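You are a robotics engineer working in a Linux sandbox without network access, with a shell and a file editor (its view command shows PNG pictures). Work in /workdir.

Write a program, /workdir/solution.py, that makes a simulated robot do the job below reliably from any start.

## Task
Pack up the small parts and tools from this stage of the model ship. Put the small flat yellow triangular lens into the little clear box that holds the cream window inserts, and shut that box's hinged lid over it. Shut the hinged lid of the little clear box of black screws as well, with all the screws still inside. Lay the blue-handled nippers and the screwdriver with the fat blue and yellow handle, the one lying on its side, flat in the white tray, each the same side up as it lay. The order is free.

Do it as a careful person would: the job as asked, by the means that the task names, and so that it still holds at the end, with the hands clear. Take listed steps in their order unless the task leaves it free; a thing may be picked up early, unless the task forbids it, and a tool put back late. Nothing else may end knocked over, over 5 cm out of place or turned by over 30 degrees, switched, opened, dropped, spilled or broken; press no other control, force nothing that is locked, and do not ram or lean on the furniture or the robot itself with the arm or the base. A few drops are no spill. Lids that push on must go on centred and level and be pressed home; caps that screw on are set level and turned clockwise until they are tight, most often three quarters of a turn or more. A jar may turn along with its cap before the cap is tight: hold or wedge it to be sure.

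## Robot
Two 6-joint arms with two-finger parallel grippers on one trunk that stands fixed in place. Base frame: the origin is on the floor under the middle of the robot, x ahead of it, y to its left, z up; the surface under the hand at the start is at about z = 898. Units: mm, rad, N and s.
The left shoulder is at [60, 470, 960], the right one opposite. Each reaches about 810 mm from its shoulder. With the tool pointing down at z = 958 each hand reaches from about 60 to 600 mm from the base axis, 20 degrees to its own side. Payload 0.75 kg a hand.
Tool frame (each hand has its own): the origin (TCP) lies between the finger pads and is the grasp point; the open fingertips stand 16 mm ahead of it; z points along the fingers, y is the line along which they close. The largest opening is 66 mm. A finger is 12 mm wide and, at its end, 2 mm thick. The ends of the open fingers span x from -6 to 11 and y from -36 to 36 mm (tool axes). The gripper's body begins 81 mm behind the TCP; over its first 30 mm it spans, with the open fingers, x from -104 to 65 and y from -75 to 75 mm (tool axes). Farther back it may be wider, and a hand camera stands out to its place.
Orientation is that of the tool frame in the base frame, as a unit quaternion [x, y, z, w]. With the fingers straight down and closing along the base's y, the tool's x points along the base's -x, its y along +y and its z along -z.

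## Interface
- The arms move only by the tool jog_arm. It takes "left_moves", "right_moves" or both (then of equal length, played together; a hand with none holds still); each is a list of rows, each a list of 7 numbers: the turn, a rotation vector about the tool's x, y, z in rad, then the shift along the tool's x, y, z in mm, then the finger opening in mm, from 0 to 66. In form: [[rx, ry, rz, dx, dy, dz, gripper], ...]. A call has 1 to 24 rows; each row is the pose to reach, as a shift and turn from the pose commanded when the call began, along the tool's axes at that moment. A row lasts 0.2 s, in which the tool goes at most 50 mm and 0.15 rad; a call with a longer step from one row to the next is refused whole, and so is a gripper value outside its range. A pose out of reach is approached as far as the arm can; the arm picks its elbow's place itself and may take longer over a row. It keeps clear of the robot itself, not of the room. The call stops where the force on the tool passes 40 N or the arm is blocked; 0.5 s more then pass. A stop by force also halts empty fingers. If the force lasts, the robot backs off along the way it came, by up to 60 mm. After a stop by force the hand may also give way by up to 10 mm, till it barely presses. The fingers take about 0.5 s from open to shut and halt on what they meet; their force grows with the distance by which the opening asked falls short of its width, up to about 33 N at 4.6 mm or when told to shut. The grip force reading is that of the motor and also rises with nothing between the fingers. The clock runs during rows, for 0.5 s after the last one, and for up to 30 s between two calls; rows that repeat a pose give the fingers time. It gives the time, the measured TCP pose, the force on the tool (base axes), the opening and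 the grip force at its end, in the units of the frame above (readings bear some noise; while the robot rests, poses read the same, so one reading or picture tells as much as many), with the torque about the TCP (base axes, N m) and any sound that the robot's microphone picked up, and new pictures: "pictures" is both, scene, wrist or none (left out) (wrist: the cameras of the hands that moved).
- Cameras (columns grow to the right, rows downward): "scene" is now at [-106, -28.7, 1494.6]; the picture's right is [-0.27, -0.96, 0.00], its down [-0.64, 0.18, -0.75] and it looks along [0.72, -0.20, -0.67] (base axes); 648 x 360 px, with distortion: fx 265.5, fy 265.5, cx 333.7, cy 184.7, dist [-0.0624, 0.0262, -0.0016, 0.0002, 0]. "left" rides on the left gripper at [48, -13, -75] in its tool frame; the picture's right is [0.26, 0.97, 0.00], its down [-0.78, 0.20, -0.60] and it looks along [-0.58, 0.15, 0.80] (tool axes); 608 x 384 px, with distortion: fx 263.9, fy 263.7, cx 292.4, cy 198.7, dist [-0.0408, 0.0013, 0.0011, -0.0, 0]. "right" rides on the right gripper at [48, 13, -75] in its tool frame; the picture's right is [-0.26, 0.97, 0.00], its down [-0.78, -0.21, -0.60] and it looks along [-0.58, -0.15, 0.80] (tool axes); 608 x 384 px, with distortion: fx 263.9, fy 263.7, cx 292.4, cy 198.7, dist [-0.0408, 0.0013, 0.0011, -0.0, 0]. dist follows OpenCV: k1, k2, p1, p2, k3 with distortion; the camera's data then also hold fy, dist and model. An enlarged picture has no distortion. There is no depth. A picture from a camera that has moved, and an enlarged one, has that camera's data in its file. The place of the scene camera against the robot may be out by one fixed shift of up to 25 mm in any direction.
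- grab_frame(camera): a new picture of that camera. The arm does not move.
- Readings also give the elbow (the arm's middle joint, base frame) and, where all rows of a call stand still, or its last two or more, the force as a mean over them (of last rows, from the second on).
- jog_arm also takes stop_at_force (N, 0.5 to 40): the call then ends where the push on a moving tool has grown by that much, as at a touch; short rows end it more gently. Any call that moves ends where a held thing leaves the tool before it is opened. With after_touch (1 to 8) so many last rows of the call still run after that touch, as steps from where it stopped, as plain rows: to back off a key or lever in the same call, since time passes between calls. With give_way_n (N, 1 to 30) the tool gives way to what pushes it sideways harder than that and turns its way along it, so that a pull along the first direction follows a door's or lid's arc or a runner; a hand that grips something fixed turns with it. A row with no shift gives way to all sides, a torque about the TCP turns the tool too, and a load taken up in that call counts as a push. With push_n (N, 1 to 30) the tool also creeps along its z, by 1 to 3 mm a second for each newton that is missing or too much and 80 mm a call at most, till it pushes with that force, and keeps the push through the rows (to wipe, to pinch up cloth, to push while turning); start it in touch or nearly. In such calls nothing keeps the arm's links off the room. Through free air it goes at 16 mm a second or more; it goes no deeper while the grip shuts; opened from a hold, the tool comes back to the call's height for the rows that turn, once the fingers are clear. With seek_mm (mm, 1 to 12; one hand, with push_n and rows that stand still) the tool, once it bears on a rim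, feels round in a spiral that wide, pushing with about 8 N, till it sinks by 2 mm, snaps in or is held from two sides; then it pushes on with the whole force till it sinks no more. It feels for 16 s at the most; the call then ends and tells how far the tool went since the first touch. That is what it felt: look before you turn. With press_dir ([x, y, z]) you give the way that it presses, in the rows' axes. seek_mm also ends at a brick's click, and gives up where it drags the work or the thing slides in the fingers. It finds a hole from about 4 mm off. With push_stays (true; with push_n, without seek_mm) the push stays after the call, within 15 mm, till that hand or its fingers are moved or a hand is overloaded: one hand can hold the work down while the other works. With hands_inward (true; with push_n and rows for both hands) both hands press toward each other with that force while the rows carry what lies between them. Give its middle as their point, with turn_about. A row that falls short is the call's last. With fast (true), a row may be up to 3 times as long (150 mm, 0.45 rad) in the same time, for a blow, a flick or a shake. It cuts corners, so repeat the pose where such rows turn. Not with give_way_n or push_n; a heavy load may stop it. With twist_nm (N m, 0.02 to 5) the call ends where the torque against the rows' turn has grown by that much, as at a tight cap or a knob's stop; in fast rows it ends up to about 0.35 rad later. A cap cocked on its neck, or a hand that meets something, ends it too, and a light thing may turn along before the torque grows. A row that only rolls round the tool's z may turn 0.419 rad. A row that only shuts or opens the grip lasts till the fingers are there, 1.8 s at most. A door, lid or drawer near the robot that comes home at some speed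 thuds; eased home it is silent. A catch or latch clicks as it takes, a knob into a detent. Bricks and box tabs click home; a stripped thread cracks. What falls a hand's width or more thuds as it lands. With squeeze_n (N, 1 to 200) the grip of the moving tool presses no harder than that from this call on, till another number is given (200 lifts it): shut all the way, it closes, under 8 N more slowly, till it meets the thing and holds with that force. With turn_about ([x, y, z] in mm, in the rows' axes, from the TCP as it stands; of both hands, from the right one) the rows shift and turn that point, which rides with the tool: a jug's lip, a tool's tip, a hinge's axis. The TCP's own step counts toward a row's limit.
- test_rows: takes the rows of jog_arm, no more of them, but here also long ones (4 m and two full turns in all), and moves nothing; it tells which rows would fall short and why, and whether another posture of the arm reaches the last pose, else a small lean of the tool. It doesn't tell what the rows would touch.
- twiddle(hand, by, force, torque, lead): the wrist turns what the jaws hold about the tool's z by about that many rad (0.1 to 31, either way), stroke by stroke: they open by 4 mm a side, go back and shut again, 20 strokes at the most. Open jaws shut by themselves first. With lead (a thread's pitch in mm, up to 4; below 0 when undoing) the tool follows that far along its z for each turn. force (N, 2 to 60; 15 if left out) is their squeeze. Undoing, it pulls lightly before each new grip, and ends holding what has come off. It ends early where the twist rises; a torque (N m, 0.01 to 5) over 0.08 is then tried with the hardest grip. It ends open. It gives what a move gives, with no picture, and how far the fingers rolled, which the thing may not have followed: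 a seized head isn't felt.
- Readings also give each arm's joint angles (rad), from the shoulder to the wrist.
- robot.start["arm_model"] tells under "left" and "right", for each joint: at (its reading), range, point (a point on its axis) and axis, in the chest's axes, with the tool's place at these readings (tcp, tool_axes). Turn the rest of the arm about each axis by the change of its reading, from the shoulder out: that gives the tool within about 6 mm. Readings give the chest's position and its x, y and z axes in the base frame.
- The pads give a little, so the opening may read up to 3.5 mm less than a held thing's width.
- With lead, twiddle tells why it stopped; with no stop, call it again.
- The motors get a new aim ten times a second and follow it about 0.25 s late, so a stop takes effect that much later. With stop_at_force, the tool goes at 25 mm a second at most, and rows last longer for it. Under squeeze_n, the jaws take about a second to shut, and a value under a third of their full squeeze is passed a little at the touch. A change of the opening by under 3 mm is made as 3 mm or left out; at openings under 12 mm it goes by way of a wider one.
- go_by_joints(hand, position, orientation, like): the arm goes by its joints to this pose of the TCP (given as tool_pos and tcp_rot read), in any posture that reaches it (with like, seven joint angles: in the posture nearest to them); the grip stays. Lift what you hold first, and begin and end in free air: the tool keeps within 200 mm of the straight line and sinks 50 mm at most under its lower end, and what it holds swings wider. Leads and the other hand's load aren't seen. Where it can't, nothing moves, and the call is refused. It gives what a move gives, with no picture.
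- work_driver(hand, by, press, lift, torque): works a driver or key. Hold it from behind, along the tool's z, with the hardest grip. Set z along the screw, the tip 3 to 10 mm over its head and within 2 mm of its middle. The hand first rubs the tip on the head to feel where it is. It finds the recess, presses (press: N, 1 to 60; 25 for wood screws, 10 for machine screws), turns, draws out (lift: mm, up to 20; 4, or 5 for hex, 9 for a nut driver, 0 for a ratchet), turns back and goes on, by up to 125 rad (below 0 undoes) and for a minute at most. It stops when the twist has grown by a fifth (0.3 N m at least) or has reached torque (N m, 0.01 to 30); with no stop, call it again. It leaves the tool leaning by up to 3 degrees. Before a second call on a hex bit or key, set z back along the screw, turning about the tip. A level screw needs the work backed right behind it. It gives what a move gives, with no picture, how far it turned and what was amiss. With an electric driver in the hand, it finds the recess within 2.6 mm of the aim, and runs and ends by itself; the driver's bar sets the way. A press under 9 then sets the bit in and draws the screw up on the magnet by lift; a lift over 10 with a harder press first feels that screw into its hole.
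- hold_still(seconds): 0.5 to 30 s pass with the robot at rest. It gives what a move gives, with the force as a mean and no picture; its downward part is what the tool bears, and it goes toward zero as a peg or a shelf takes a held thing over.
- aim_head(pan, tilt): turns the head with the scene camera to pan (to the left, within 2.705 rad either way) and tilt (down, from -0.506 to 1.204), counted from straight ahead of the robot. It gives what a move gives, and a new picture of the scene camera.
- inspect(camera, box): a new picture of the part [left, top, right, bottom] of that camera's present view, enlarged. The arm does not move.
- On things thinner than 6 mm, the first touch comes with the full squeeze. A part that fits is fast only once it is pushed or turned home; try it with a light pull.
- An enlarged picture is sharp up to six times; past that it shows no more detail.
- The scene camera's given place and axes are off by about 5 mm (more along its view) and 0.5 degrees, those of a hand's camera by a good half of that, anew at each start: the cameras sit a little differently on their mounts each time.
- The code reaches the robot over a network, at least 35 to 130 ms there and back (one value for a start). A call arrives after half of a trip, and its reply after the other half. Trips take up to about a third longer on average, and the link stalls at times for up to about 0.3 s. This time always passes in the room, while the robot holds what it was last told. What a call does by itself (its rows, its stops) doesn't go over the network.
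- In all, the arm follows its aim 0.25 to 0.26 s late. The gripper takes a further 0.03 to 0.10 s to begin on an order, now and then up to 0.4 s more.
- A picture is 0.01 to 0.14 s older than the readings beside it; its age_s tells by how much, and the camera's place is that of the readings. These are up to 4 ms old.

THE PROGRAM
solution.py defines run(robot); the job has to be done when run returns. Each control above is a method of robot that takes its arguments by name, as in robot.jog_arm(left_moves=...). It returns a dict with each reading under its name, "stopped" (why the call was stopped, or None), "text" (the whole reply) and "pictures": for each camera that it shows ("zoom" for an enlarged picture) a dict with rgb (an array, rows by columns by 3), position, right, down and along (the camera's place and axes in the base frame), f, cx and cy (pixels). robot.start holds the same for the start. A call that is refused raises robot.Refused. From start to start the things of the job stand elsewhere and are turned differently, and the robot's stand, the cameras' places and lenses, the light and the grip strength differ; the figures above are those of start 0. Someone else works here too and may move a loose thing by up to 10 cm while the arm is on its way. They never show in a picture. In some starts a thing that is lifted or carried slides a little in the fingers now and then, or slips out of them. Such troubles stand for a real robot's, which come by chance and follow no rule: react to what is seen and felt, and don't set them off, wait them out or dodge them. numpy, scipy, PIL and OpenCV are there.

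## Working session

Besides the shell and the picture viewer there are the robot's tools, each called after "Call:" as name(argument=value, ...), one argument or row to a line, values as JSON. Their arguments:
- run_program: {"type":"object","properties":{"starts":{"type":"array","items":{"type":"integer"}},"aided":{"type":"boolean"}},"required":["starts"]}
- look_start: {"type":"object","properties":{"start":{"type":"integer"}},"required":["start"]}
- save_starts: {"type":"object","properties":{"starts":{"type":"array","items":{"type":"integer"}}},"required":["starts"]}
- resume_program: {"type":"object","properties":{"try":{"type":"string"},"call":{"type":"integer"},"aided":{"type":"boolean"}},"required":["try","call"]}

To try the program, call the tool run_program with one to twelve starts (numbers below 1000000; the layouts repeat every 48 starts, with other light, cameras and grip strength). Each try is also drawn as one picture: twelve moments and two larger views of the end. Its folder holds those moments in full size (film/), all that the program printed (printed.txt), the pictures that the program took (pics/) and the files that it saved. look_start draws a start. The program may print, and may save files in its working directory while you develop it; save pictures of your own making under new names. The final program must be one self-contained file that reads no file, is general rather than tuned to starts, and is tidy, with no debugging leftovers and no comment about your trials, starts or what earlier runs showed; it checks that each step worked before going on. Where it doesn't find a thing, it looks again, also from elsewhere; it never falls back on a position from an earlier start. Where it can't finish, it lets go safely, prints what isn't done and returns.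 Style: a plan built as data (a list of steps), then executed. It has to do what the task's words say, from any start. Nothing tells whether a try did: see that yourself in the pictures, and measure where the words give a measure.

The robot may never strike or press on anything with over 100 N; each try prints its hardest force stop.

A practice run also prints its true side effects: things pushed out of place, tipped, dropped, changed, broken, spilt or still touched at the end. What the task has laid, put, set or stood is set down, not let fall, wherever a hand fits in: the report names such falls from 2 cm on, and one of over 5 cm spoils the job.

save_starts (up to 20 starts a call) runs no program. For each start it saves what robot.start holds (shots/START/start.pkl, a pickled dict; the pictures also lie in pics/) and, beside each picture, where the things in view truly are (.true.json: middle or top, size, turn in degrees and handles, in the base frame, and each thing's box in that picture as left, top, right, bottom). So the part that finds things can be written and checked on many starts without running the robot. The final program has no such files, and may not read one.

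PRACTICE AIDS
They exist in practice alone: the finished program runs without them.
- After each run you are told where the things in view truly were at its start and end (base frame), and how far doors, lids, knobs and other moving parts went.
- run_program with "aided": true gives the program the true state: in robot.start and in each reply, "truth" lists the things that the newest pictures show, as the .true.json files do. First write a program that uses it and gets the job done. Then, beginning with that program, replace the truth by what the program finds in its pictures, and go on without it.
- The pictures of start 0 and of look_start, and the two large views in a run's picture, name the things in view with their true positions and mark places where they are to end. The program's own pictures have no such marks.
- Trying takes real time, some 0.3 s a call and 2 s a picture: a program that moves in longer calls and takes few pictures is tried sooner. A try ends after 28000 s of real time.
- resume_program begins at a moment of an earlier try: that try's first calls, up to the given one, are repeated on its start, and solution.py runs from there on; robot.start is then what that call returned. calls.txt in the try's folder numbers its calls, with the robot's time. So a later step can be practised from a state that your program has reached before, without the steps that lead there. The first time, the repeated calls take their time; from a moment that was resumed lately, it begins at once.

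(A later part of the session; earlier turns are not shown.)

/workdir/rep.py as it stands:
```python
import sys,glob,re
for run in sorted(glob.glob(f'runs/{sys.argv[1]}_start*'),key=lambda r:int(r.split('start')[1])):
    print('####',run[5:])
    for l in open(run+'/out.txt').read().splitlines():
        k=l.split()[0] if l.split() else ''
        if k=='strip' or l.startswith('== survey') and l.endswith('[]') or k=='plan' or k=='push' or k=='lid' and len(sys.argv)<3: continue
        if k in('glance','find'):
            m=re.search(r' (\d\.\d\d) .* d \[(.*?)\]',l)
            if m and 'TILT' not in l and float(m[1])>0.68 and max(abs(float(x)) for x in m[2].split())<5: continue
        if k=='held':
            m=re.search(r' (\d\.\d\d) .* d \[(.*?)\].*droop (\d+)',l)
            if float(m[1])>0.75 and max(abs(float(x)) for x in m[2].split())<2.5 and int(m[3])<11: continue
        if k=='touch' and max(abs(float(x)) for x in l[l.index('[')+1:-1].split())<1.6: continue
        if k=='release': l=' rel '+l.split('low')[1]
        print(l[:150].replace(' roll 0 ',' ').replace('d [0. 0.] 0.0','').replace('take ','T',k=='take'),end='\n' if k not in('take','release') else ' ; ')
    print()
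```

Call:
run_program(
  starts=[17,18,23,24,26,27,30,31,32,34,35,76],
)

```text
start 17: the program ran to its end; ended at 540 s after 363 calls; force stops 0; side effects: none; picture: runs/018_start17/film.png
truly, at the start (base frame, mm): yellow lens middle [453.0, 48.0, 898.0], turned 141.0 degrees; window box middle [343.0, 117.0, 905.0], turned 18.0 degrees; window box lid middle [331.0, 154.0, 939.0], turned to 105.0 degrees (shut 0.0, open 150.0); screw box lid middle [427.0, -110.0, 938.0], turned to 105.0 degrees (shut 0.0, open 178.0); sprue nippers middle [497.0, -94.0, 901.0], turned -98.0 degrees; parts tray top [430.0, -260.0, 900.0], turned 0.0 degrees; cross-head screwdriver middle [321.0, -170.0, 910.0], turned -17.0 degrees; window insert middle [329.0, 111.0, 903.0], turned 121.0 degrees; window insert middle [335.0, 99.0, 903.0], turned -174.0 degrees; window insert middle [325.0, 126.0, 903.0], turned 151.0 degrees; window insert middle [344.0, 116.0, 903.0], turned 107.0 degrees; window insert middle [349.0, 104.0, 903.0], turned -167.0 degrees; window insert middle [340.0, 132.0, 903.0], turned 157.0 degrees; window insert middle [361.0, 109.0, 903.0], turned 142.0 degrees; window insert middle [358.0, 120.0, 903.0], turned 146.0 degrees; window insert middle [352.0, 135.0, 903.0], turned -168.0 degrees
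truly, at the end (base frame, mm): yellow lens middle [341.0, 124.0, 905.0], turned 105.0 degrees; window box middle [341.0, 119.0, 905.0], turned 18.0 degrees; window box lid middle [341.0, 119.0, 916.0], turned to -0.0 degrees (shut 0.0, open 150.0); screw box lid middle [388.0, -107.0, 917.0], turned to -0.0 degrees (shut 0.0, open 178.0); sprue nippers middle [431.0, -280.0, 905.0], turned 179.0 degrees; parts tray top [431.0, -258.0, 900.0], turned 0.0 degrees; cross-head screwdriver middle [427.0, -264.0, 915.0], turned -7.0 degrees; bridge deck middle [348.0, 613.0, 907.0], turned -90.0 degrees; parts tray middle [431.0, -258.0, 907.0], turned 0.0 degrees; nipper handle middle [422.0, -234.0, 905.0], turned to -0.0 degrees (shut 0.0, open 16.0); port frame screw middle [254.0, -736.0, 913.0], turned to 0.0 degrees (shut 0.0, open 3240.0); window insert middle [323.0, 128.0, 903.0], turned 151.0 degrees; window insert middle [338.0, 134.0, 903.0], turned 157.0 degrees; white charging plug middle [527.0, 469.0, 900.0], turned 180.0 degrees; window insert middle [350.0, 137.0, 903.0], turned -168.0 degrees; pipette middle [543.0, 408.0, 905.0], turned 8.0 degrees
truly, parts that move: window box lid turns from 0 (shut) to 150 (open) degrees: 105 at the start, -0 to 105 on the way, -0 at the end; screw box lid turns from 0 (shut) to 178 (open) degrees: 105 at the start, -0 to 105 on the way, -0 at the end; nipper handle turns from 0 (shut) to 16 (open) degrees: -0 at the start, -0 to -0 on the way, -0 at the end; tweezers leg turns from 0 (shut) to 5 (open) degrees: -0 at the start, -0 to -0 on the way, -0 at the end; lamp remote key slides from 0 (shut) to 1 (open) mm: -0 at the start, -0 to -0 on the way, -0 at the end; remote number 9 key slides from 0 (shut) to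 1 (open) mm: -0 at the start, -0 to -0 on the way, -0 at the end; remote number 8 key slides from 0 (shut) to 1 (open) mm: -0 at the start, -0 to -0 on the way, -0 at the end; remote number 7 key slides from 0 (shut) to 1 (open) mm: -0 at the start, -0 to -0 on the way, -0 at the end
put the lens in the box of inserts: the fingers missed the yellow lens
put the lens in the box of inserts: the fingers missed the yellow lens
put the lens in the box of inserts: the fingers missed the yellow lens
put the lens in the box of inserts: the yellow lens isn't where it was

start 18: the program ran to its end; ended at 425 s after 235 calls; force stops 0; side effects: none; picture: runs/018_start18/film.png
truly, at the start (base frame, mm): yellow lens middle [429.0, 130.0, 898.0], turned -4.0 degrees; window box middle [419.0, 33.0, 905.0], turned -55.0 degrees; window box lid middle [450.0, 55.0, 939.0], turned to 105.0 degrees (shut 0.0, open 150.0); screw box lid middle [477.0, -60.0, 938.0], turned to 105.0 degrees (shut 0.0, open 178.0); sprue nippers middle [518.0, -59.0, 901.0], turned 88.0 degrees; parts tray top [480.0, -210.0, 900.0], turned 0.0 degrees; cross-head screwdriver middle [371.0, -120.0, 910.0], turned -17.0 degrees; window insert middle [400.0, 35.0, 903.0], turned 113.0 degrees; window insert middle [409.0, 45.0, 903.0], turned 49.0 degrees; window insert middle [408.0, 23.0, 903.0], turned 120.0 degrees; window insert middle [418.0, 32.0, 903.0], turned 34.0 degrees; window insert middle [423.0, 53.0, 903.0], turned 78.0 degrees; window insert middle [417.0, 14.0, 903.0], turned 69.0 degrees; window insert middle [427.0, 19.0, 903.0], turned 73.0 degrees; window insert middle [432.0, 40.0, 903.0], turned 84.0 degrees; window insert middle [439.0,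 29.0, 903.0], turned 119.0 degrees
truly, at the end (base frame, mm): yellow lens middle [416.0, 33.0, 905.0], turned 51.0 degrees; window box middle [418.0, 29.0, 905.0], turned -53.0 degrees; window box lid middle [418.0, 29.0, 916.0], turned to -0.0 degrees (shut 0.0, open 150.0); screw box lid middle [435.0, -62.0, 917.0], turned to -0.0 degrees (shut 0.0, open 178.0); sprue nippers middle [479.0, -190.0, 905.0], turned 0.0 degrees; parts tray top [480.0, -210.0, 900.0], turned 0.0 degrees; cross-head screwdriver middle [483.0, -213.0, 914.0], turned -174.0 degrees; bridge deck middle [398.0, 663.0, 907.0], turned -90.0 degrees; nipper handle middle [488.0, -236.0, 905.0], turned to -0.0 degrees (shut 0.0, open 16.0); parts tray middle [480.0, -210.0, 907.0], turned 0.0 degrees; metal ship frame middle [385.0, -730.0, 903.0], turned -90.0 degrees; model holder stand middle [610.0, -492.0, 930.0], turned -90.0 degrees; pipette middle [593.0, 458.0, 905.0], turned 8.0 degrees; white charging plug middle [577.0, 519.0, 900.0], turned 180.0 degrees
truly, parts that move: window box lid turns from 0 (shut) to 150 (open) degrees: 105 at the start, -0 to 105 on the way, -0 at the end; screw box lid turns from 0 (shut) to 178 (open) degrees: 105 at the start, -0 to 105 on the way, -0 at the end; work light key slides from 0 (shut) to 1 (open) mm: -0 at the start, -0 to -0 on the way, -0 at the end; nipper handle turns from 0 (shut) to 16 (open) degrees: -0 at the start, -0 to -0 on the way, -0 at the end; tweezers leg turns from 0 (shut) to 5 (open) degrees: -0 at the start, -0 to -0 on the way, -0 at the end

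start 23: the program ran to its end; ended at 423 s after 243 calls; force stops 0; side effects: none; picture: runs/018_start23/film.png
truly, at the start (base frame, mm): yellow lens middle [271.0, 200.0, 898.0], turned 76.0 degrees; window box middle [353.0, 189.0, 905.0], turned -123.0 degrees; window box lid middle [385.0, 168.0, 939.0], turned to 105.0 degrees (shut 0.0, open 150.0); screw box lid middle [427.0, -10.0, 938.0], turned to 105.0 degrees (shut 0.0, open 178.0); sprue nippers middle [510.0, -30.0, 902.0], turned -90.0 degrees; parts tray top [430.0, -160.0, 900.0], turned 0.0 degrees; cross-head screwdriver middle [321.0, -70.0, 910.0], turned -17.0 degrees; window insert middle [334.0, 184.0, 903.0], turned 0.0 degrees; window insert middle [340.0, 196.0, 903.0], turned 51.0 degrees; window insert middle [343.0, 177.0, 903.0], turned 4.0 degrees; window insert middle [352.0, 189.0, 903.0], turned -34.0 degrees; window insert middle [348.0, 208.0, 903.0], turned 45.0 degrees; window insert middle [357.0, 169.0, 903.0], turned 51.0 degrees; window insert middle [360.0, 202.0, 903.0], turned -20.0 degrees; window insert middle [365.0, 179.0, 903.0], turned 15.0 degrees; window insert middle [373.0, 193.0, 903.0], turned 9.0 degrees
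truly, at the end (base frame, mm): yellow lens middle [352.0, 195.0, 905.0], turned 34.0 degrees; window box middle [351.0, 190.0, 905.0], turned -123.0 degrees; window box lid middle [351.0, 190.0, 916.0], turned to -0.0 degrees (shut 0.0, open 150.0); screw box lid middle [388.0, -11.0, 917.0], turned to -0.0 degrees (shut 0.0, open 178.0); sprue nippers middle [428.0, -179.0, 905.0], turned -179.0 degrees; parts tray top [430.0, -160.0, 900.0], turned 0.0 degrees; cross-head screwdriver middle [424.0, -162.0, 914.0], turned -6.0 degrees; port frame screw middle [254.0, -636.0, 913.0], turned to 0.0 degrees (shut 0.0, open 3240.0); window insert middle [346.0, 208.0, 903.0], turned 45.0 degrees; window insert middle [338.0, 196.0, 903.0], turned 52.0 degrees; window insert middle [358.0, 203.0, 903.0], turned -20.0 degrees; window insert middle [332.0, 184.0, 903.0], turned 1.0 degrees; metal ship frame middle [335.0, -680.0, 903.0], turned -90.0 degrees; window insert middle [349.0, 190.0, 903.0], turned -34.0 degrees; window insert middle [341.0, 177.0, 903.0], turned 5.0 degrees; window insert middle [371.0, 193.0, 903.0], turned 10.0 degrees
truly, parts that move: window box lid turns from 0 (shut) to 150 (open) degrees: 105 at the start, -0 to 105 on the way, -0 at the end; screw box lid turns from 0 (shut) to 178 (open) degrees: 105 at the start, -0 to 105 on the way, -0 at the end; nipper handle turns from 0 (shut) to 16 (open) degrees: -0 at the start, -0 to -0 on the way, -0 at the end; port frame screw turns from 0 (shut) to 3240 (open) degrees: 0 at the start, 0 to 0 on the way, 0 at the end
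put the lens in the box of inserts: the yellow lens isn't where it was

start 24: the program ran to its end; ended at 400 s after 226 calls; force stops 0; side effects: none; picture: runs/018_start24/film.png
truly, at the start (base frame, mm): yellow lens middle [333.0, -18.0, 898.0], turned 34.0 degrees; window box middle [445.0, 193.0, 905.0], turned -179.0 degrees; window box lid middle [446.0, 154.0, 939.0], turned to 105.0 degrees (shut 0.0, open 150.0); screw box lid middle [477.0, -60.0, 938.0], turned to 105.0 degrees (shut 0.0, open 178.0); sprue nippers middle [544.0, -59.0, 902.0], turned -68.0 degrees; parts tray top [480.0, -210.0, 900.0], turned 0.0 degrees; cross-head screwdriver middle [371.0, -120.0, 910.0], turned -17.0 degrees; screw box middle [440.0, -60.0, 905.0], turned -90.0 degrees; window insert middle [431.0, 179.0, 903.0], turned -5.0 degrees; window insert middle [430.0, 194.0, 903.0], turned -51.0 degrees; window insert middle [430.0, 206.0, 903.0], turned -55.0 degrees; window insert middle [444.0, 178.0, 903.0], turned -40.0 degrees; window insert middle [445.0, 194.0, 903.0], turned -90.0 degrees; window insert middle [443.0, 207.0, 903.0], turned -4.0 degrees; window insert middle [459.0, 179.0, 903.0], turned -47.0 degrees; window insert middle [458.0, 207.0, 903.0], turned -11.0 degrees
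truly, at the end (base frame, mm): yellow lens middle [441.0, 207.0, 905.0], turned 23.0 degrees; window box middle [445.0, 196.0, 905.0], turned -179.0 degrees; window box lid middle [445.0, 196.0, 916.0], turned to -0.0 degrees (shut 0.0, open 150.0); screw box lid middle [437.0, -61.0, 917.0], turned to -0.0 degrees (shut 0.0, open 178.0); sprue nippers middle [477.0, -228.0, 905.0], turned -179.0 degrees; parts tray top [479.0, -212.0, 900.0], turned 0.0 degrees; cross-head screwdriver middle [472.0, -211.0, 914.0], turned -6.0 degrees; bridge deck middle [398.0, 663.0, 907.0], turned -90.0 degrees; window insert middle [430.0, 208.0, 903.0], turned -56.0 degrees; window insert middle [430.0, 197.0, 903.0], turned -52.0 degrees; window insert middle [444.0, 210.0, 903.0], turned -5.0 degrees; window insert middle [445.0, 197.0, 903.0], turned -90.0 degrees; window insert middle [458.0, 210.0, 903.0], turned -11.0 degrees; window insert middle [431.0, 181.0, 903.0], turned -5.0 degrees; parts tray middle [479.0, -212.0, 907.0], turned 0.0 degrees; window insert middle [444.0, 181.0, 903.0], turned -40.0 degrees
truly, parts that move: window box lid turns from 0 (shut) to 150 (open) degrees: 105 at the start, -0 to 105 on the way, -0 at the end; screw box lid turns from 0 (shut) to 178 (open) degrees: 105 at the start, -0 to 105 on the way, -0 at the end; nipper handle turns from 0 (shut) to 16 (open) degrees: -0 at the start, -0 to -0 on the way, -0 at the end; lamp remote key slides from 0 (shut) to 1 (open) mm: -0 at the start, -0 to -0 on the way, -0 at the end; tweezers leg turns from 0 (shut) to 5 (open) degrees: -0 at the start, -0 to -0 on the way, -0 at the end

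start 26: the program ran to its end; ended at 384 s after 254 calls; force stops 0; side effects: none; picture: runs/018_start26/film.png
truly, at the start (base frame, mm): yellow lens middle [394.0, 255.0, 898.0], turned 42.0 degrees; window box middle [334.0, 219.0, 905.0], turned 163.0 degrees; window box lid middle [323.0, 182.0, 939.0], turned to 105.0 degrees (shut 0.0, open 150.0); screw box lid middle [427.0, -10.0, 938.0], turned to 105.0 degrees (shut 0.0, open 178.0); sprue nippers middle [510.0, -30.0, 902.0], turned -90.0 degrees; parts tray top [430.0, -160.0, 900.0], turned 0.0 degrees; cross-head screwdriver middle [321.0, -70.0, 910.0], turned -17.0 degrees; window insert middle [324.0, 236.0, 903.0], turned -73.0 degrees; window insert middle [337.0, 233.0, 903.0], turned -22.0 degrees; window insert middle [320.0, 225.0, 903.0], turned -69.0 degrees; window insert middle [351.0, 229.0, 903.0], turned -29.0 degrees; window insert middle [334.0, 221.0, 903.0], turned -108.0 degrees; window insert middle [349.0, 216.0, 903.0], turned -94.0 degrees; window insert middle [316.0, 210.0, 903.0], turned -23.0 degrees; window insert middle [328.0, 205.0, 903.0], turned -58.0 degrees; window insert middle [343.0, 201.0, 903.0], turned -65.0 degrees
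truly, at the end (base frame, mm): yellow lens middle [340.0, 226.0, 905.0], turned 80.0 degrees; window box middle [335.0, 222.0, 905.0], turned 163.0 degrees; window box lid middle [335.0, 222.0, 916.0], turned to -0.0 degrees (shut 0.0, open 150.0); screw box lid middle [386.0, -11.0, 917.0], turned to -0.0 degrees (shut 0.0, open 178.0); sprue nippers middle [428.0, -181.0, 905.0], turned -179.0 degrees; parts tray top [429.0, -163.0, 900.0], turned 0.0 degrees; cross-head screwdriver middle [424.0, -164.0, 915.0], turned -6.0 degrees; window insert middle [325.0, 238.0, 903.0], turned -73.0 degrees; window insert middle [320.0, 228.0, 903.0], turned -69.0 degrees; window insert middle [338.0, 236.0, 903.0], turned -22.0 degrees; window insert middle [334.0, 223.0, 903.0], turned -108.0 degrees; window insert middle [317.0, 212.0, 903.0], turned -23.0 degrees; window insert middle [353.0, 231.0, 903.0], turned -25.0 degrees; window insert middle [329.0, 208.0, 903.0], turned -58.0 degrees; window insert middle [351.0, 218.0, 903.0], turned -96.0 degrees; window insert middle [344.0, 204.0, 903.0], turned -64.0 degrees
truly, parts that move: window box lid turns from 0 (shut) to 150 (open) degrees: 105 at the start, -0 to 105 on the way, -0 at the end; screw box lid turns from 0 (shut) to 178 (open) degrees: 105 at the start, -0 to 105 on the way, -0 at the end; nipper handle turns from 0 (shut) to 16 (open) degrees: -0 at the start, -0 to -0 on the way, -0 at the end; tweezers leg turns from 0 (shut) to 5 (open) degrees: -0 at the start, -0 to -0 on the way, -0 at the end

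start 27: the program ran to its end; ended at 401 s after 227 calls; force stops 0; side effects: none; picture: runs/018_start27/film.png
truly, at the start (base frame, mm): yellow lens middle [310.0, 67.0, 898.0], turned 160.0 degrees; window box middle [381.0, 182.0, 905.0], turned 151.0 degrees; window box lid middle [362.0, 148.0, 939.0], turned to 105.0 degrees (shut 0.0, open 150.0); screw box lid middle [477.0, -60.0, 938.0], turned to 105.0 degrees (shut 0.0, open 178.0); sprue nippers middle [549.0, -63.0, 903.0], turned 91.0 degrees; parts tray top [480.0, -210.0, 900.0], turned 0.0 degrees; cross-head screwdriver middle [371.0, -120.0, 910.0], turned -17.0 degrees; window insert middle [362.0, 177.0, 903.0], turned -35.0 degrees; window insert middle [368.0, 191.0, 903.0], turned -81.0 degrees; window insert middle [372.0, 170.0, 903.0], turned -70.0 degrees; window insert middle [375.0, 200.0, 903.0], turned -85.0 degrees; window insert middle [381.0, 183.0, 903.0], turned -120.0 degrees; window insert middle [386.0, 162.0, 903.0], turned -77.0 degrees; window insert middle [387.0, 195.0, 903.0], turned -34.0 degrees; window insert middle [395.0, 176.0, 903.0], turned -106.0 degrees; window insert middle [399.0, 188.0, 903.0], turned -41.0 degrees
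truly, at the end (base frame, mm): yellow lens middle [383.0, 181.0, 905.0], turned -124.0 degrees; window box middle [383.0, 184.0, 905.0], turned 150.0 degrees; window box lid middle [383.0, 184.0, 916.0], turned to -0.0 degrees (shut 0.0, open 150.0); screw box lid middle [438.0, -58.0, 917.0], turned to -0.0 degrees (shut 0.0, open 178.0); sprue nippers middle [479.0, -190.0, 905.0], turned 0.0 degrees; parts tray top [480.0, -210.0, 900.0], turned 0.0 degrees; cross-head screwdriver middle [482.0, -212.0, 915.0], turned -174.0 degrees; window insert middle [376.0, 202.0, 903.0], turned -86.0 degrees; window insert middle [370.0, 193.0, 903.0], turned -82.0 degrees; window insert middle [388.0, 197.0, 903.0], turned -35.0 degrees; window insert middle [363.0, 179.0, 903.0], turned -36.0 degrees; bridge deck middle [398.0, 663.0, 907.0], turned -90.0 degrees; window insert middle [374.0, 172.0, 903.0], turned -71.0 degrees; window insert middle [401.0, 190.0, 903.0], turned -42.0 degrees; window insert middle [396.0, 177.0, 903.0], turned -106.0 degrees; window insert middle [388.0, 164.0, 903.0], turned -77.0 degrees
truly, parts that move: window box lid turns from 0 (shut) to 150 (open) degrees: 105 at the start, -0 to 105 on the way, -0 at the end; screw box lid turns from 0 (shut) to 178 (open) degrees: 105 at the start, -0 to 105 on the way, -0 at the end; nipper handle turns from 0 (shut) to 16 (open) degrees: -0 at the start, -0 to -0 on the way, -0 at the end; tweezers leg turns from 0 (shut) to 5 (open) degrees: -0 at the start, -0 to -0 on the way, -0 at the end

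start 30: the program ran to its end; ended at 409 s after 264 calls; force stops 0; side effects: none; picture: runs/018_start30/film.png
truly, at the start (base frame, mm): yellow lens middle [307.0, 42.0, 898.0], turned 27.0 degrees; window box middle [499.0, 115.0, 905.0], turned -59.0 degrees; window box lid middle [532.0, 135.0, 939.0], turned to 105.0 degrees (shut 0.0, open 150.0); screw box lid middle [477.0, -110.0, 938.0], turned to 105.0 degrees (shut 0.0, open 178.0); sprue nippers middle [502.0, -6.0, 901.0], turned 91.0 degrees; parts tray top [480.0, -260.0, 900.0], turned 0.0 degrees; cross-head screwdriver middle [371.0, -170.0, 910.0], turned -17.0 degrees; screw box middle [440.0, -110.0, 905.0], turned -90.0 degrees; parts tray middle [480.0, -260.0, 907.0], turned 0.0 degrees; window insert middle [490.0, 127.0, 903.0], turned 44.0 degrees; window insert middle [495.0, 96.0, 903.0], turned 64.0 degrees; nipper handle middle [548.0, 4.0, 901.0], turned to -0.0 degrees (shut 0.0, open 16.0); strip of black tape middle [599.0, -261.0, 900.0], turned -90.0 degrees; tweezers middle [646.0, 30.0, 905.0], turned -21.0 degrees; tweezers leg middle [641.0, 38.0, 905.0], turned to -0.0 degrees (shut 0.0, open 5.0); phone middle [645.0, 193.0, 906.0], turned -96.0 degrees
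truly, at the end (base frame, mm): yellow lens middle [492.0, 112.0, 905.0], turned -179.0 degrees; window box middle [497.0, 112.0, 905.0], turned -58.0 degrees; window box lid middle [497.0, 112.0, 916.0], turned to -0.0 degrees (shut 0.0, open 150.0); screw box lid middle [437.0, -110.0, 917.0], turned to -0.0 degrees (shut 0.0, open 178.0); sprue nippers middle [482.0, -245.0, 905.0], turned -1.0 degrees; parts tray top [479.0, -267.0, 900.0], turned -1.0 degrees; cross-head screwdriver middle [485.0, -269.0, 914.0], turned -175.0 degrees; bridge deck middle [398.0, 613.0, 907.0], turned -90.0 degrees; nipper handle middle [490.0, -291.0, 905.0], turned to -0.0 degrees (shut 0.0, open 16.0); parts tray middle [479.0, -267.0, 907.0], turned -1.0 degrees; water bottle cap middle [400.0, 810.0, 1051.0], turned -90.0 degrees; pipette middle [593.0, 408.0, 905.0], turned 8.0 degrees; model holder stand middle [610.0, -542.0, 930.0], turned -90.0 degrees; metal ship frame middle [385.0, -780.0, 903.0], turned -90.0 degrees; screw box middle [437.0, -110.0, 905.0], turned -90.0 degrees
truly, parts that move: window box lid turns from 0 (shut) to 150 (open) degrees: 105 at the start, -0 to 105 on the way, -0 at the end; screw box lid turns from 0 (shut) to 178 (open) degrees: 105 at the start, -0 to 105 on the way, -0 at the end; nipper handle turns from 0 (shut) to 16 (open) degrees: -0 at the start, -0 to -0 on the way, -0 at the end; tweezers leg turns from 0 (shut) to 5 (open) degrees: -0 at the start, -0 to -0 on the way, -0 at the end; work light key slides from 0 (shut) to 1 (open) mm: -0 at the start, -0 to -0 on the way, -0 at the end; lamp remote key slides from 0 (shut) to 1 (open) mm: -0 at the start, -0 to -0 on the way, -0 at the end

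start 31: the program ran to its end; ended at 389 s after 220 calls; force stops 0; side effects: none; picture: runs/018_start31/film.png
truly, at the start (base frame, mm): yellow lens middle [319.0, 53.0, 898.0], turned 84.0 degrees; window box middle [311.0, -74.0, 905.0], turned 143.0 degrees; window box lid middle [288.0, -105.0, 939.0], turned to 105.0 degrees (shut 0.0, open 150.0); screw box lid middle [427.0, -110.0, 938.0], turned to 105.0 degrees (shut 0.0, open 178.0); sprue nippers middle [486.0, -99.0, 901.0], turned 60.0 degrees; parts tray top [430.0, -260.0, 900.0], turned 0.0 degrees; cross-head screwdriver middle [321.0, -170.0, 910.0], turned -17.0 degrees; window insert middle [307.0, -55.0, 903.0], turned -94.0 degrees; window insert middle [300.0, -63.0, 903.0], turned -90.0 degrees; window insert middle [319.0, -62.0, 903.0], turned -43.0 degrees; window insert middle [312.0, -73.0, 903.0], turned -129.0 degrees; window insert middle [291.0, -76.0, 903.0], turned -43.0 degrees; window insert middle [330.0, -71.0, 903.0], turned -50.0 degrees; window insert middle [301.0, -85.0, 903.0], turned -79.0 degrees; window insert middle [324.0, -82.0, 903.0], turned -114.0 degrees; parts tray middle [430.0, -260.0, 907.0], turned 0.0 degrees
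truly, at the end (base frame, mm): yellow lens middle [314.0, -67.0, 905.0], turned 87.0 degrees; window box middle [313.0, -71.0, 905.0], turned 143.0 degrees; window box lid middle [312.0, -71.0, 916.0], turned to -0.0 degrees (shut 0.0, open 150.0); screw box lid middle [388.0, -109.0, 917.0], turned to -0.0 degrees (shut 0.0, open 178.0); sprue nippers middle [430.0, -240.0, 905.0], turned 1.0 degrees; parts tray top [429.0, -261.0, 900.0], turned 0.0 degrees; cross-head screwdriver middle [435.0, -263.0, 914.0], turned -173.0 degrees; bridge deck middle [348.0, 613.0, 907.0], turned -90.0 degrees; nipper handle middle [441.0, -286.0, 905.0], turned to -0.0 degrees (shut 0.0, open 16.0); parts tray middle [429.0, -261.0, 907.0], turned 0.0 degrees; port frame screw middle [254.0, -736.0, 913.0], turned to 0.0 degrees (shut 0.0, open 3240.0); small screw middle [372.0, -125.0, 903.0], turned 139.0 degrees; model holder stand middle [560.0, -542.0, 930.0], turned -90.0 degrees; small screw middle [381.0, -126.0, 903.0], turned -30.0 degrees; small screw middle [389.0, -126.0, 903.0], turned -60.0 degrees; window insert middle [315.0, -92.0, 903.0], turned -85.0 degrees
truly, parts that move: window box lid turns from 0 (shut) to 150 (open) degrees: 105 at the start, -0 to 105 on the way, -0 at the end; screw box lid turns from 0 (shut) to 178 (open) degrees: 105 at the start, -0 to 105 on the way, -0 at the end; work light key slides from 0 (shut) to 1 (open) mm: -0 at the start, -0 to -0 on the way, -0 at the end; lamp remote key slides from 0 (shut) to 1 (open) mm: -0 at the start, -0 to -0 on the way, -0 at the end; work light dimmer key slides from 0 (shut) to 1 (open) mm: -0 at the start, -0 to -0 on the way, -0 at the end; camera record key slides from 0 (shut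) to 1 (open) mm: -0 at the start, -0 to -0 on the way, -0 at the end; tweezers leg turns from 0 (shut) to 5 (open) degrees: -0 at the start, -0 to -0 on the way, -0 at the end; remote number 9 key slides from 0 (shut) to 1 (open) mm: -0 at the start, -0 to -0 on the way, -0 at the end

start 32: the program ran to its end; ended at 496 s after 342 calls; force stops 0; side effects: none; picture: runs/018_start32/film.png
truly, at the start (base frame, mm): yellow lens middle [371.0, -19.0, 898.0], turned 55.0 degrees; window box middle [478.0, 154.0, 905.0], turned 38.0 degrees; window box lid middle [454.0, 184.0, 939.0], turned to 105.0 degrees (shut 0.0, open 150.0); screw box lid middle [477.0, -60.0, 938.0], turned to 105.0 degrees (shut 0.0, open 178.0); sprue nippers middle [560.0, -80.0, 902.0], turned -90.0 degrees; parts tray top [480.0, -210.0, 900.0], turned 0.0 degrees; cross-head screwdriver middle [371.0, -120.0, 910.0], turned -17.0 degrees; screw box middle [440.0, -60.0, 905.0], turned -90.0 degrees; parts tray middle [480.0, -210.0, 907.0], turned 0.0 degrees; window insert middle [458.0, 157.0, 903.0], turned 170.0 degrees; window insert middle [470.0, 167.0, 903.0], turned 177.0 degrees; window insert middle [479.0, 153.0, 903.0], turned 127.0 degrees; window insert middle [488.0, 143.0, 903.0], turned -147.0 degrees; nipper handle middle [514.0, -89.0, 901.0], turned to -0.0 degrees (shut 0.0, open 16.0); strip of black tape middle [599.0, -211.0, 900.0], turned -90.0 degrees; tweezers middle [646.0, 80.0, 905.0], turned -21.0 degrees
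truly, at the end (base frame, mm): yellow lens middle [464.0, 161.0, 902.0], turned 62.0 degrees; window box middle [476.0, 156.0, 905.0], turned 38.0 degrees; window box lid middle [476.0, 156.0, 916.0], turned to -0.0 degrees (shut 0.0, open 150.0); screw box lid middle [436.0, -61.0, 917.0], turned to -0.0 degrees (shut 0.0, open 178.0); sprue nippers middle [477.0, -230.0, 905.0], turned -179.0 degrees; parts tray top [480.0, -209.0, 900.0], turned 1.0 degrees; cross-head screwdriver middle [472.0, -215.0, 915.0], turned -10.0 degrees; bridge deck middle [398.0, 663.0, 907.0], turned -90.0 degrees; parts tray middle [480.0, -209.0, 907.0], turned 1.0 degrees; metal ship frame middle [385.0, -730.0, 903.0], turned -90.0 degrees; nipper handle middle [467.0, -184.0, 905.0], turned to -0.0 degrees (shut 0.0, open 16.0); window insert middle [448.0, 160.0, 903.0], turned 129.0 degrees; window insert middle [467.0, 173.0, 903.0], turned -177.0 degrees; window insert middle [475.0, 181.0, 903.0], turned -142.0 degrees; model holder stand middle [610.0, -492.0, 930.0], turned -90.0 degrees; window insert middle [470.0, 165.0, 903.0], turned 124.0 degrees
truly, parts that move: window box lid turns from 0 (shut) to 150 (open) degrees: 105 at the start, -0 to 105 on the way, -0 at the end; screw box lid turns from 0 (shut) to 178 (open) degrees: 105 at the start, -0 to 105 on the way, -0 at the end; nipper handle turns from 0 (shut) to 16 (open) degrees: -0 at the start, -0 to -0 on the way, -0 at the end; tweezers leg turns from 0 (shut) to 5 (open) degrees: -0 at the start, -0 to -0 on the way, -0 at the end; lamp remote key slides from 0 (shut) to 1 (open) mm: -0 at the start, -0 to -0 on the way, -0 at the end; work light key slides from 0 (shut) to 1 (open) mm: -0 at the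 start, -0 to -0 on the way, -0 at the end
put the lens in the box of inserts: the left hand was held up: stopped in row 5 (left hand): the held thing left the tool; the commanded pose is now the measured one
put the lens in the box of inserts: the yellow lens isn't where it was

start 34: the program ran to its end; ended at 408 s after 239 calls; force stops 0; side effects: none; picture: runs/018_start34/film.png
truly, at the start (base frame, mm): yellow lens middle [324.0, 50.0, 898.0], turned -137.0 degrees; window box middle [339.0, 176.0, 905.0], turned 6.0 degrees; window box lid middle [335.0, 214.0, 939.0], turned to 105.0 degrees (shut 0.0, open 150.0); screw box lid middle [427.0, -10.0, 938.0], turned to 105.0 degrees (shut 0.0, open 178.0); sprue nippers middle [494.0, 6.0, 902.0], turned 84.0 degrees; parts tray top [430.0, -160.0, 900.0], turned 0.0 degrees; cross-head screwdriver middle [321.0, -70.0, 910.0], turned -17.0 degrees; window insert middle [323.0, 189.0, 903.0], turned 138.0 degrees; window insert middle [324.0, 173.0, 903.0], turned 109.0 degrees; window insert middle [339.0, 191.0, 903.0], turned 145.0 degrees; window insert middle [340.0, 175.0, 903.0], turned 95.0 degrees; window insert middle [327.0, 161.0, 903.0], turned 174.0 degrees; window insert middle [352.0, 191.0, 903.0], turned 180.0 degrees; window insert middle [342.0, 162.0, 903.0], turned -179.0 degrees; window insert middle [354.0, 176.0, 903.0], turned 134.0 degrees; window insert middle [355.0, 165.0, 903.0], turned 130.0 degrees
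truly, at the end (base frame, mm): yellow lens middle [340.0, 169.0, 905.0], turned -91.0 degrees; window box middle [339.0, 174.0, 905.0], turned 6.0 degrees; window box lid middle [339.0, 174.0, 916.0], turned to -0.0 degrees (shut 0.0, open 150.0); screw box lid middle [386.0, -10.0, 917.0], turned to -0.0 degrees (shut 0.0, open 178.0); sprue nippers middle [428.0, -141.0, 905.0], turned 1.0 degrees; parts tray top [431.0, -162.0, 900.0], turned 0.0 degrees; cross-head screwdriver middle [433.0, -164.0, 914.0], turned -172.0 degrees; port frame screw middle [254.0, -636.0, 913.0], turned to 0.0 degrees (shut 0.0, open 3240.0); window insert middle [324.0, 187.0, 903.0], turned 138.0 degrees; window insert middle [339.0, 189.0, 903.0], turned 145.0 degrees; window insert middle [352.0, 190.0, 903.0], turned 180.0 degrees; metal ship frame middle [335.0, -680.0, 903.0], turned -90.0 degrees; window insert middle [324.0, 171.0, 903.0], turned 109.0 degrees; starboard frame screw middle [254.0, -724.0, 913.0], turned to 0.0 degrees (shut 0.0, open 3240.0); window insert middle [355.0, 174.0, 903.0], turned 134.0 degrees; window insert middle [328.0, 159.0, 903.0], turned 174.0 degrees
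truly, parts that move: window box lid turns from 0 (shut) to 150 (open) degrees: 105 at the start, -0 to 105 on the way, -0 at the end; screw box lid turns from 0 (shut) to 178 (open) degrees: 105 at the start, -0 to 105 on the way, -0 at the end; nipper handle turns from 0 (shut) to 16 (open) degrees: -0 at the start, -0 to -0 on the way, -0 at the end; port frame screw turns from 0 (shut) to 3240 (open) degrees: 0 at the start, 0 to 0 on the way, 0 at the end; starboard frame screw turns from 0 (shut) to 3240 (open) degrees: 0 at the start, 0 to 0 on the way, 0 at the end

start 35: the program ran to its end; ended at 397 s after 227 calls; force stops 0; side effects: none; picture: runs/018_start35/film.png
truly, at the start (base frame, mm): yellow lens middle [249.0, 35.0, 898.0], turned -87.0 degrees; window box middle [433.0, 84.0, 905.0], turned -170.0 degrees; window box lid middle [440.0, 46.0, 939.0], turned to 105.0 degrees (shut 0.0, open 150.0); screw box lid middle [427.0, -110.0, 938.0], turned to 105.0 degrees (shut 0.0, open 178.0); sprue nippers middle [480.0, -75.0, 901.0], turned -87.0 degrees; parts tray top [430.0, -260.0, 900.0], turned 0.0 degrees; cross-head screwdriver middle [321.0, -170.0, 910.0], turned -17.0 degrees; small screw middle [374.0, -118.0, 903.0], turned -78.0 degrees; small screw middle [373.0, -126.0, 903.0], turned 139.0 degrees; screw box middle [390.0, -110.0, 905.0], turned -90.0 degrees; window insert middle [417.0, 94.0, 903.0], turned -47.0 degrees; window insert middle [418.0, 83.0, 903.0], turned -43.0 degrees; window insert middle [421.0, 68.0, 903.0], turned 4.0 degrees; window insert middle [429.0, 98.0, 903.0], turned 4.0 degrees; window insert middle [432.0, 85.0, 903.0], turned -81.0 degrees; window insert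 middle [434.0, 69.0, 903.0], turned -31.0 degrees
truly, at the end (base frame, mm): yellow lens middle [429.0, 83.0, 905.0], turned -79.0 degrees; window box middle [433.0, 85.0, 905.0], turned -170.0 degrees; window box lid middle [433.0, 85.0, 916.0], turned to -0.0 degrees (shut 0.0, open 150.0); screw box lid middle [388.0, -110.0, 917.0], turned to -0.0 degrees (shut 0.0, open 178.0); sprue nippers middle [429.0, -241.0, 905.0], turned 0.0 degrees; parts tray top [429.0, -263.0, 900.0], turned 0.0 degrees; cross-head screwdriver middle [433.0, -264.0, 914.0], turned -174.0 degrees; bridge deck middle [348.0, 613.0, 907.0], turned -90.0 degrees; nipper handle middle [439.0, -287.0, 905.0], turned to -0.0 degrees (shut 0.0, open 16.0); parts tray middle [429.0, -263.0, 907.0], turned 0.0 degrees; white charging plug middle [526.0, 469.0, 900.0], turned 180.0 degrees; pipette middle [543.0, 408.0, 905.0], turned 8.0 degrees; model holder stand middle [560.0, -542.0, 930.0], turned -90.0 degrees; small screw middle [381.0, -127.0, 903.0], turned -30.0 degrees; small screw middle [380.0, -110.0, 903.0], turned 131.0 degrees; small screw middle [391.0, -114.0, 903.0], turned -154.0 degrees
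truly, parts that move: window box lid turns from 0 (shut) to 150 (open) degrees: 105 at the start, -0 to 105 on the way, -0 at the end; screw box lid turns from 0 (shut) to 178 (open) degrees: 105 at the start, -0 to 105 on the way, -0 at the end; nipper handle turns from 0 (shut) to 16 (open) degrees: -0 at the start, -0 to -0 on the way, -0 at the end; work light key slides from 0 (shut) to 1 (open) mm: -0 at the start, -0 to -0 on the way, -0 at the end; lamp remote key slides from 0 (shut) to 1 (open) mm: -0 at the start, -0 to -0 on the way, -0 at the end; tweezers leg turns from 0 (shut) to 5 (open) degrees: -0 at the start, -0 to -0 on the way, -0 at the end

start 76: the program ran to its end; ended at 454 s after 274 calls; force stops 0; side effects: none; picture: runs/018_start76/film.png
truly, at the start (base frame, mm): yellow lens middle [398.0, 251.0, 898.0], turned -95.0 degrees; window box middle [350.0, 136.0, 905.0], turned 112.0 degrees; window box lid middle [314.0, 122.0, 939.0], turned to 105.0 degrees (shut 0.0, open 150.0); screw box lid middle [427.0, -10.0, 938.0], turned to 105.0 degrees (shut 0.0, open 178.0); sprue nippers middle [494.0, 6.0, 903.0], turned 115.0 degrees; parts tray top [430.0, -160.0, 900.0], turned 0.0 degrees; cross-head screwdriver middle [321.0, -70.0, 910.0], turned -17.0 degrees; small screw middle [373.0, -26.0, 903.0], turned 139.0 degrees; window insert middle [332.0, 144.0, 903.0], turned -74.0 degrees; window insert middle [346.0, 151.0, 903.0], turned -120.0 degrees; window insert middle [357.0, 154.0, 903.0], turned -124.0 degrees; screw box middle [390.0, -10.0, 905.0], turned -90.0 degrees; window insert middle [335.0, 132.0, 903.0], turned -109.0 degrees; window insert middle [351.0, 137.0, 903.0],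 turned -159.0 degrees; window insert middle [363.0, 143.0, 903.0], turned -73.0 degrees; window insert middle [342.0, 117.0, 903.0], turned -116.0 degrees
truly, at the end (base frame, mm): yellow lens middle [357.0, 128.0, 903.0], turned -110.0 degrees; window box middle [353.0, 137.0, 905.0], turned 112.0 degrees; window box lid middle [353.0, 137.0, 916.0], turned to -0.0 degrees (shut 0.0, open 150.0); screw box lid middle [386.0, -11.0, 917.0], turned to -0.0 degrees (shut 0.0, open 178.0); sprue nippers middle [430.0, -139.0, 905.0], turned 0.0 degrees; parts tray top [431.0, -159.0, 900.0], turned 0.0 degrees; cross-head screwdriver middle [435.0, -163.0, 914.0], turned -173.0 degrees; port frame screw middle [254.0, -636.0, 913.0], turned to 0.0 degrees (shut 0.0, open 3240.0); metal ship frame middle [335.0, -680.0, 903.0], turned -90.0 degrees; starboard frame screw middle [254.0, -724.0, 913.0], turned to 0.0 degrees (shut 0.0, open 3240.0); window insert middle [334.0, 145.0, 903.0], turned -74.0 degrees; window insert middle [348.0, 151.0, 903.0], turned -121.0 degrees; bridge deck middle [348.0, 713.0, 907.0], turned -90.0 degrees; window insert middle [359.0, 155.0, 903.0], turned -124.0 degrees; model holder stand middle [560.0, -442.0, 930.0], turned -90.0 degrees; window insert middle [338.0, 132.0, 903.0], turned -109.0 degrees
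truly, parts that move: window box lid turns from 0 (shut) to 150 (open) degrees: 105 at the start, -0 to 105 on the way, -0 at the end; screw box lid turns from 0 (shut) to 178 (open) degrees: 105 at the start, -0 to 105 on the way, -0 at the end; nipper handle turns from 0 (shut) to 16 (open) degrees: -0 at the start, -0 to -0 on the way, -0 at the end; tweezers leg turns from 0 (shut) to 5 (open) degrees: -0 at the start, -0 to -0 on the way, -0 at the end; port frame screw turns from 0 (shut) to 3240 (open) degrees: 0 at the start, 0 to 0 on the way, 0 at the end; starboard frame screw turns from 0 (shut) to 3240 (open) degrees: 0 at the start, 0 to 0 on the way, 0 at the end
solution.py:1784: RuntimeWarning: invalid value encountered in arccos
  x=pu(c,b); dbg('push',c.robot.n,b.name,x[0].name,'lean %.0f'%np.degrees(np.arccos(-x[1][2,2]))); return x
```

```bash
cd /workdir; python3 rep.py 018
```

```text
#### 018_start17
T97 yellow lens left lean 15 flip 0 [-2.  3.  1.] ; !! put the lens in the box of inserts: the fingers missed the yellow lens
 find low lens 25 0.95 [458.   67.5   0. ] 73 d [-3.1 20.4] -68.3   
T118 yellow lens left lean 10 flip 3 [ 3. -2.  1.] ;  touch [ 0.1 -0.9  6. ]
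!! put the lens in the box of inserts: the fingers missed the yellow lens
T147 yellow lens left lean 10 flip 3 [ 3. -2.  1.] ;  touch [ 1.1 -1.8  2.2]
!! put the lens in the box of inserts: the fingers missed the yellow lens
 find low lens 25 0.95 [441.8  95.7   0. ] 107 d [-15.7  28.7] 33.5   
T174 yellow lens left lean 5 flip 0 [-2.  3.  1.] ;  glance low lens 20 0.00 [441.6  95.7   0. ] -122    
!! put the lens in the box of inserts: the yellow lens isn't where it was
 find low lens 25 0.00 [441.6  95.7   0. ] -122    
 find low lens None 0.95 [381.1  40.    0. ] 108 d [-60.5 -55.7] -130.6   
T200 yellow lens left lean 5 flip 0 [-2.  3.  1.] ;  touch [ 1.8 -1.5  0.7]
 touch [ 2.1 -1.3  1.2]
 rel  9.8 ; T283 nippers right lean 10 flip 3 [ 38. -20.   4.] ;  rel  3.1 ; T328 screwdriver right lean 0 flip 3 [-28.   0.  12.] ;  rel  3.1 ; 
#### 018_start18
T97 yellow lens left lean 5 flip 0 [2. 3. 1.] ;  held 121 0.72 w 15.4 d [-0.9 -0.   0.1] [ 0.  -0.1 -0. ] droop 0
 touch [-0.1 -0.6 -2.5]
 rel  5.9 ; T165 nippers right lean 35 flip 0 [ 38. -20.   4.] ;  rel  3.4 ; T205 screwdriver right lean 5 flip 3 [-28.   0.  12.] ;  rel  3.8 ; 
#### 018_start23
T98 yellow lens left lean 0 flip 3 [-4. -0.  1.] ;  glance low lens 20 0.00 [277.1 198.    0. ] 76    
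!! put the lens in the box of inserts: the yellow lens isn't where it was
 find low lens 25 0.00 [277.1 198.    0. ] 76    
 find low lens None 0.97 [328.8 125.5   0. ] 72 d [ 51.8 -72.5] -4.6   
T122 yellow lens left lean 0 flip 3 [-4. -0.  1.] ;  rel  7.3 ; T179 nippers right lean 25 flip 3 [ 38. -20.   4.] ;  rel  3.4 ; T213 screwdriver right lean 0 flip 3 [-28.   0.  12.] ;  rel  3.7 ; 
#### 018_start24
T98 yellow lens left lean 15 flip 3 [ 3. -2.  1.] ;  touch [-0.4  0.5 -1.6]
 rel  6.9 ;  glance  inserts 20 0.82 [447.4 181.4   0. ] -179 d [ 0.  -6.7] 0.1 lid 105  
 glance  inserts 10 0.80 [447.1 189.3   0. ] -179 d [-0.3  8. ] -0.2 lid 75  
T162 nippers right lean 30 flip 3 [ 38. -20.   4.] ;  rel  3.9 ;  ROLLED 9
T198 screwdriver right lean 0 flip 3 [-28.   0.  12.] ;  rel  3.9 ;  ROLLED 9

#### 018_start26
T97 yellow lens left lean 0 flip 3 [ 4. -0.  1.] ;  held 114 0.59 w 16.1 d [0. 0. 0.] [0. 0. 0.] droop 0
 held 117 0.59 w 16.1 d [0. 0. 0.] [0. 0. 0.] droop 0
 held 120 0.59 w 15.9 d [0. 0. 0.] [0. 0. 0.] droop 0
 rel  8.2 ;  find low lens None 0.68 [339.1 221.8   7. ] 83 d [ 0.1 -0. ] 0.5   
 find low lens 25 0.60 [339.1 221.8   7. ] 83    BLOB
 find low lens None 0.60 [347. 228.   7.] 84 d [7.9 6.2] 0.2   BLOB
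T175 nippers right lean 25 flip 3 [ 38. -20.   4.] ;  touch [ 0.6  2.3 -0.2]
 rel  3.7 ;  find low lens 25 0.60 [347. 228.   7.] 84    BLOB
 find low lens None 0.60 [347. 228.   7.] 84    BLOB
T216 screwdriver right lean 0 flip 3 [-28.   0.  12.] ;  rel  3.3 ;  find low lens 25 0.60 [347. 228.   7.] 84    BLOB
 find low lens None 0.60 [347. 228.   7.] 84    BLOB

#### 018_start27
T100 yellow lens left lean 0 flip 0 [ 4. -0.  1.] ;  rel  7.8 ; T158 nippers right lean 40 flip 0 [ 38. -20.   4.] ;  touch [ 1.3 -0.1  2.6]
 glance tray 20 0.65 [ 479.4 -215.4    0. ] 0 d [0.  0.3] -0.1   
 glance tray 20 0.26 [ 479.4 -215.4    0. ] 0    
 rel  2.0 ; T197 screwdriver right lean 5 flip 3 [-28.   0.  12.] ;  rel  3.8 ; 
#### 018_start30
T101 yellow lens left lean 0 flip 0 [-2.  3.  1.] ;  touch [-0.9  0.9 -2.6]
 rel  5.9 ;  find  inserts None 0.60 [498.9 113.7   0. ] -58 d [ 1.2 -1.6] 0.0 lid 0  
T173 nippers right lean 40 flip 0 [ 38. -20.   4.] ;  held 197 0.49 w 6.1 d [ 0. -0.  0.] [ 0.6 -0.4  0.5] droop 0
 held 200 0.46 w 6.1 d [ 0. -0.  0.] [ 0.6 -0.4  0.5] droop 0
 touch [1.6 1.1 1.8]
 rel  4.6 ;  find  inserts None 0.60 [498.9 113.7   0. ] -58 d [ 1.  -1.6] -0.0 lid 0  
T224 screwdriver right lean 0 flip 3 [-28.   0.  12.] ;  rel  4.0 ;  find  inserts None 0.60 [498.9 113.7   0. ] -58 d [ 1.  -1.6] -0.1 lid 0  

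#### 018_start31
T98 yellow lens left lean 0 flip 0 [-2.  3.  1.] ;  rel  8.8 ; T158 nippers right lean 15 flip 0 [ 38. -20.   4.] ;  rel  3.8 ; T192 screwdriver right lean 0 flip 3 [-28.   0.  12.] ;  rel  3.9 ;  ROLLED -9

#### 018_start32
T98 yellow lens left lean 15 flip 3 [-3. -2.  1.] ; !! put the lens in the box of inserts: the left hand was held up: stopped in row 5 (left hand): the held thing left the tool; the commanded pose is no
 find low lens 25 0.96 [381.1  -1.4   0. ] 176 d [11.9 23.3] 120.2   
T128 yellow lens left lean 15 flip 3 [-3. -2.  1.] ;  glance low lens 20 0.00 [380.4  -2.1   0. ] 176    
!! put the lens in the box of inserts: the yellow lens isn't where it was
 find low lens 25 0.00 [380.4  -2.1   0. ] 176    
 find low lens None 0.97 [298.1  -8.5   0. ] 176 d [-82.3  -6.5] 0.9   
T153 yellow lens left lean 5 flip 3 [-3. -2.  1.] ;  held 181 0.75 w 19.4 d [ 0.5 -0.  -0. ] [ 0.   1.  -0.1] droop 1
 rel  9.5 ;  find low lens 25 0.69 [453.6 156.9   7. ] -137 d [-15.5  10.9] 157.1   
T248 nippers right lean 25 flip 3 [ 38. -20.   4.] ;  touch [-1.8 -0.5 -0.9]
 touch [-1.9  0.   0.3]
 rel  3.2 ; T306 screwdriver right lean 0 flip 3 [-28.   0.  12.] ;  touch [-1.  -1.7 -0.5]
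 rel  3.0 ; 
#### 018_start34
 find nippers 25 0.19 [514.5 -33.7   1.2] 84    
 find nippers None 0.93 [449.3  40.6   0. ] 30 d [-65.2  74.3] -54.1   
T108 yellow lens left lean 0 flip 3 [-2.  3.  1.] ;  held 127 0.63 w 16.1 d [-0.  -0.1  0. ] [0.  0.8 0. ] droop 1
 held 130 0.36 w 16.1 d [-0.  -0.1  0. ] [0.  0.8 0. ] droop 1
 held 133 0.44 w 16.1 d [-0.  -0.1  0. ] [0.  0.8 0. ] droop 1
 rel  9.0 ; T173 nippers right lean 40 flip 0 [38. 20.  4.] ;  held 191 0.58 w 6.2 d [0. 0. 0.] [0. 0. 0.] droop 0
 held 195 0.72 w 6.2 d [-0.8  0.   0.6] [ 0.1 -4.1 -0.7] droop 4
 held 198 0.70 w 6.2 d [-1.1  0.   0.9] [-0.2 -3.1 -0.3] droop 3
 rel  3.7 ; T209 screwdriver right lean 5 flip 3 [-28.   0.  12.] ;  rel  3.7 ; 
#### 018_start35
T99 yellow lens left lean 0 flip 3 [-2.  3.  1.] ;  held 116 0.47 w 15.9 d [0. 0. 0.] [0. 0. 0.] droop 0
 held 119 0.65 w 15.9 d [-0.6 -0.1  0. ] [ 0.   1.3 -0.1] droop 1
 held 122 0.64 w 15.9 d [-0.8 -0.1  0. ] [ 0.   1.2 -0.1] droop 1
 touch [-0.5  0.5 -1.6]
 rel  6.9 ; T163 nippers right lean 10 flip 3 [ 38. -20.   4.] ;  rel  4.0 ; T199 screwdriver right lean 0 flip 3 [-28.   0.  12.] ;  rel  3.5 ; 
#### 018_start76
T98 yellow lens left lean 0 flip 3 [-4. -0.  1.] ;  rel  9.4 ;  find low lens 25 0.60 [351.5 131.5   7. ] -101    BLOB
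 find low lens None 0.60 [358. 130.   7.] -116 d [ 6.5 -1.5] -15.0   BLOB
T170 nippers left lean 35 flip 3 [38. 20.  4.] ;  held 192 0.85 w 6.1 d [ 3.2 -0.  -1.9] [-2.5 -1.7 -0.6] droop 2
 held 195 0.83 w 6.1 d [ 3.7  0.  -2.2] [-2.6 -1.8 -0.5] droop 3
 rel  -0.8 ; T208 nippers right lean -10 flip 3 [ 38. -20.   4.] ;  rel  3.8 ; T246 screwdriver right lean 5 flip 3 [-28.   0.  12.] ;  rel  4.0 ; 
```

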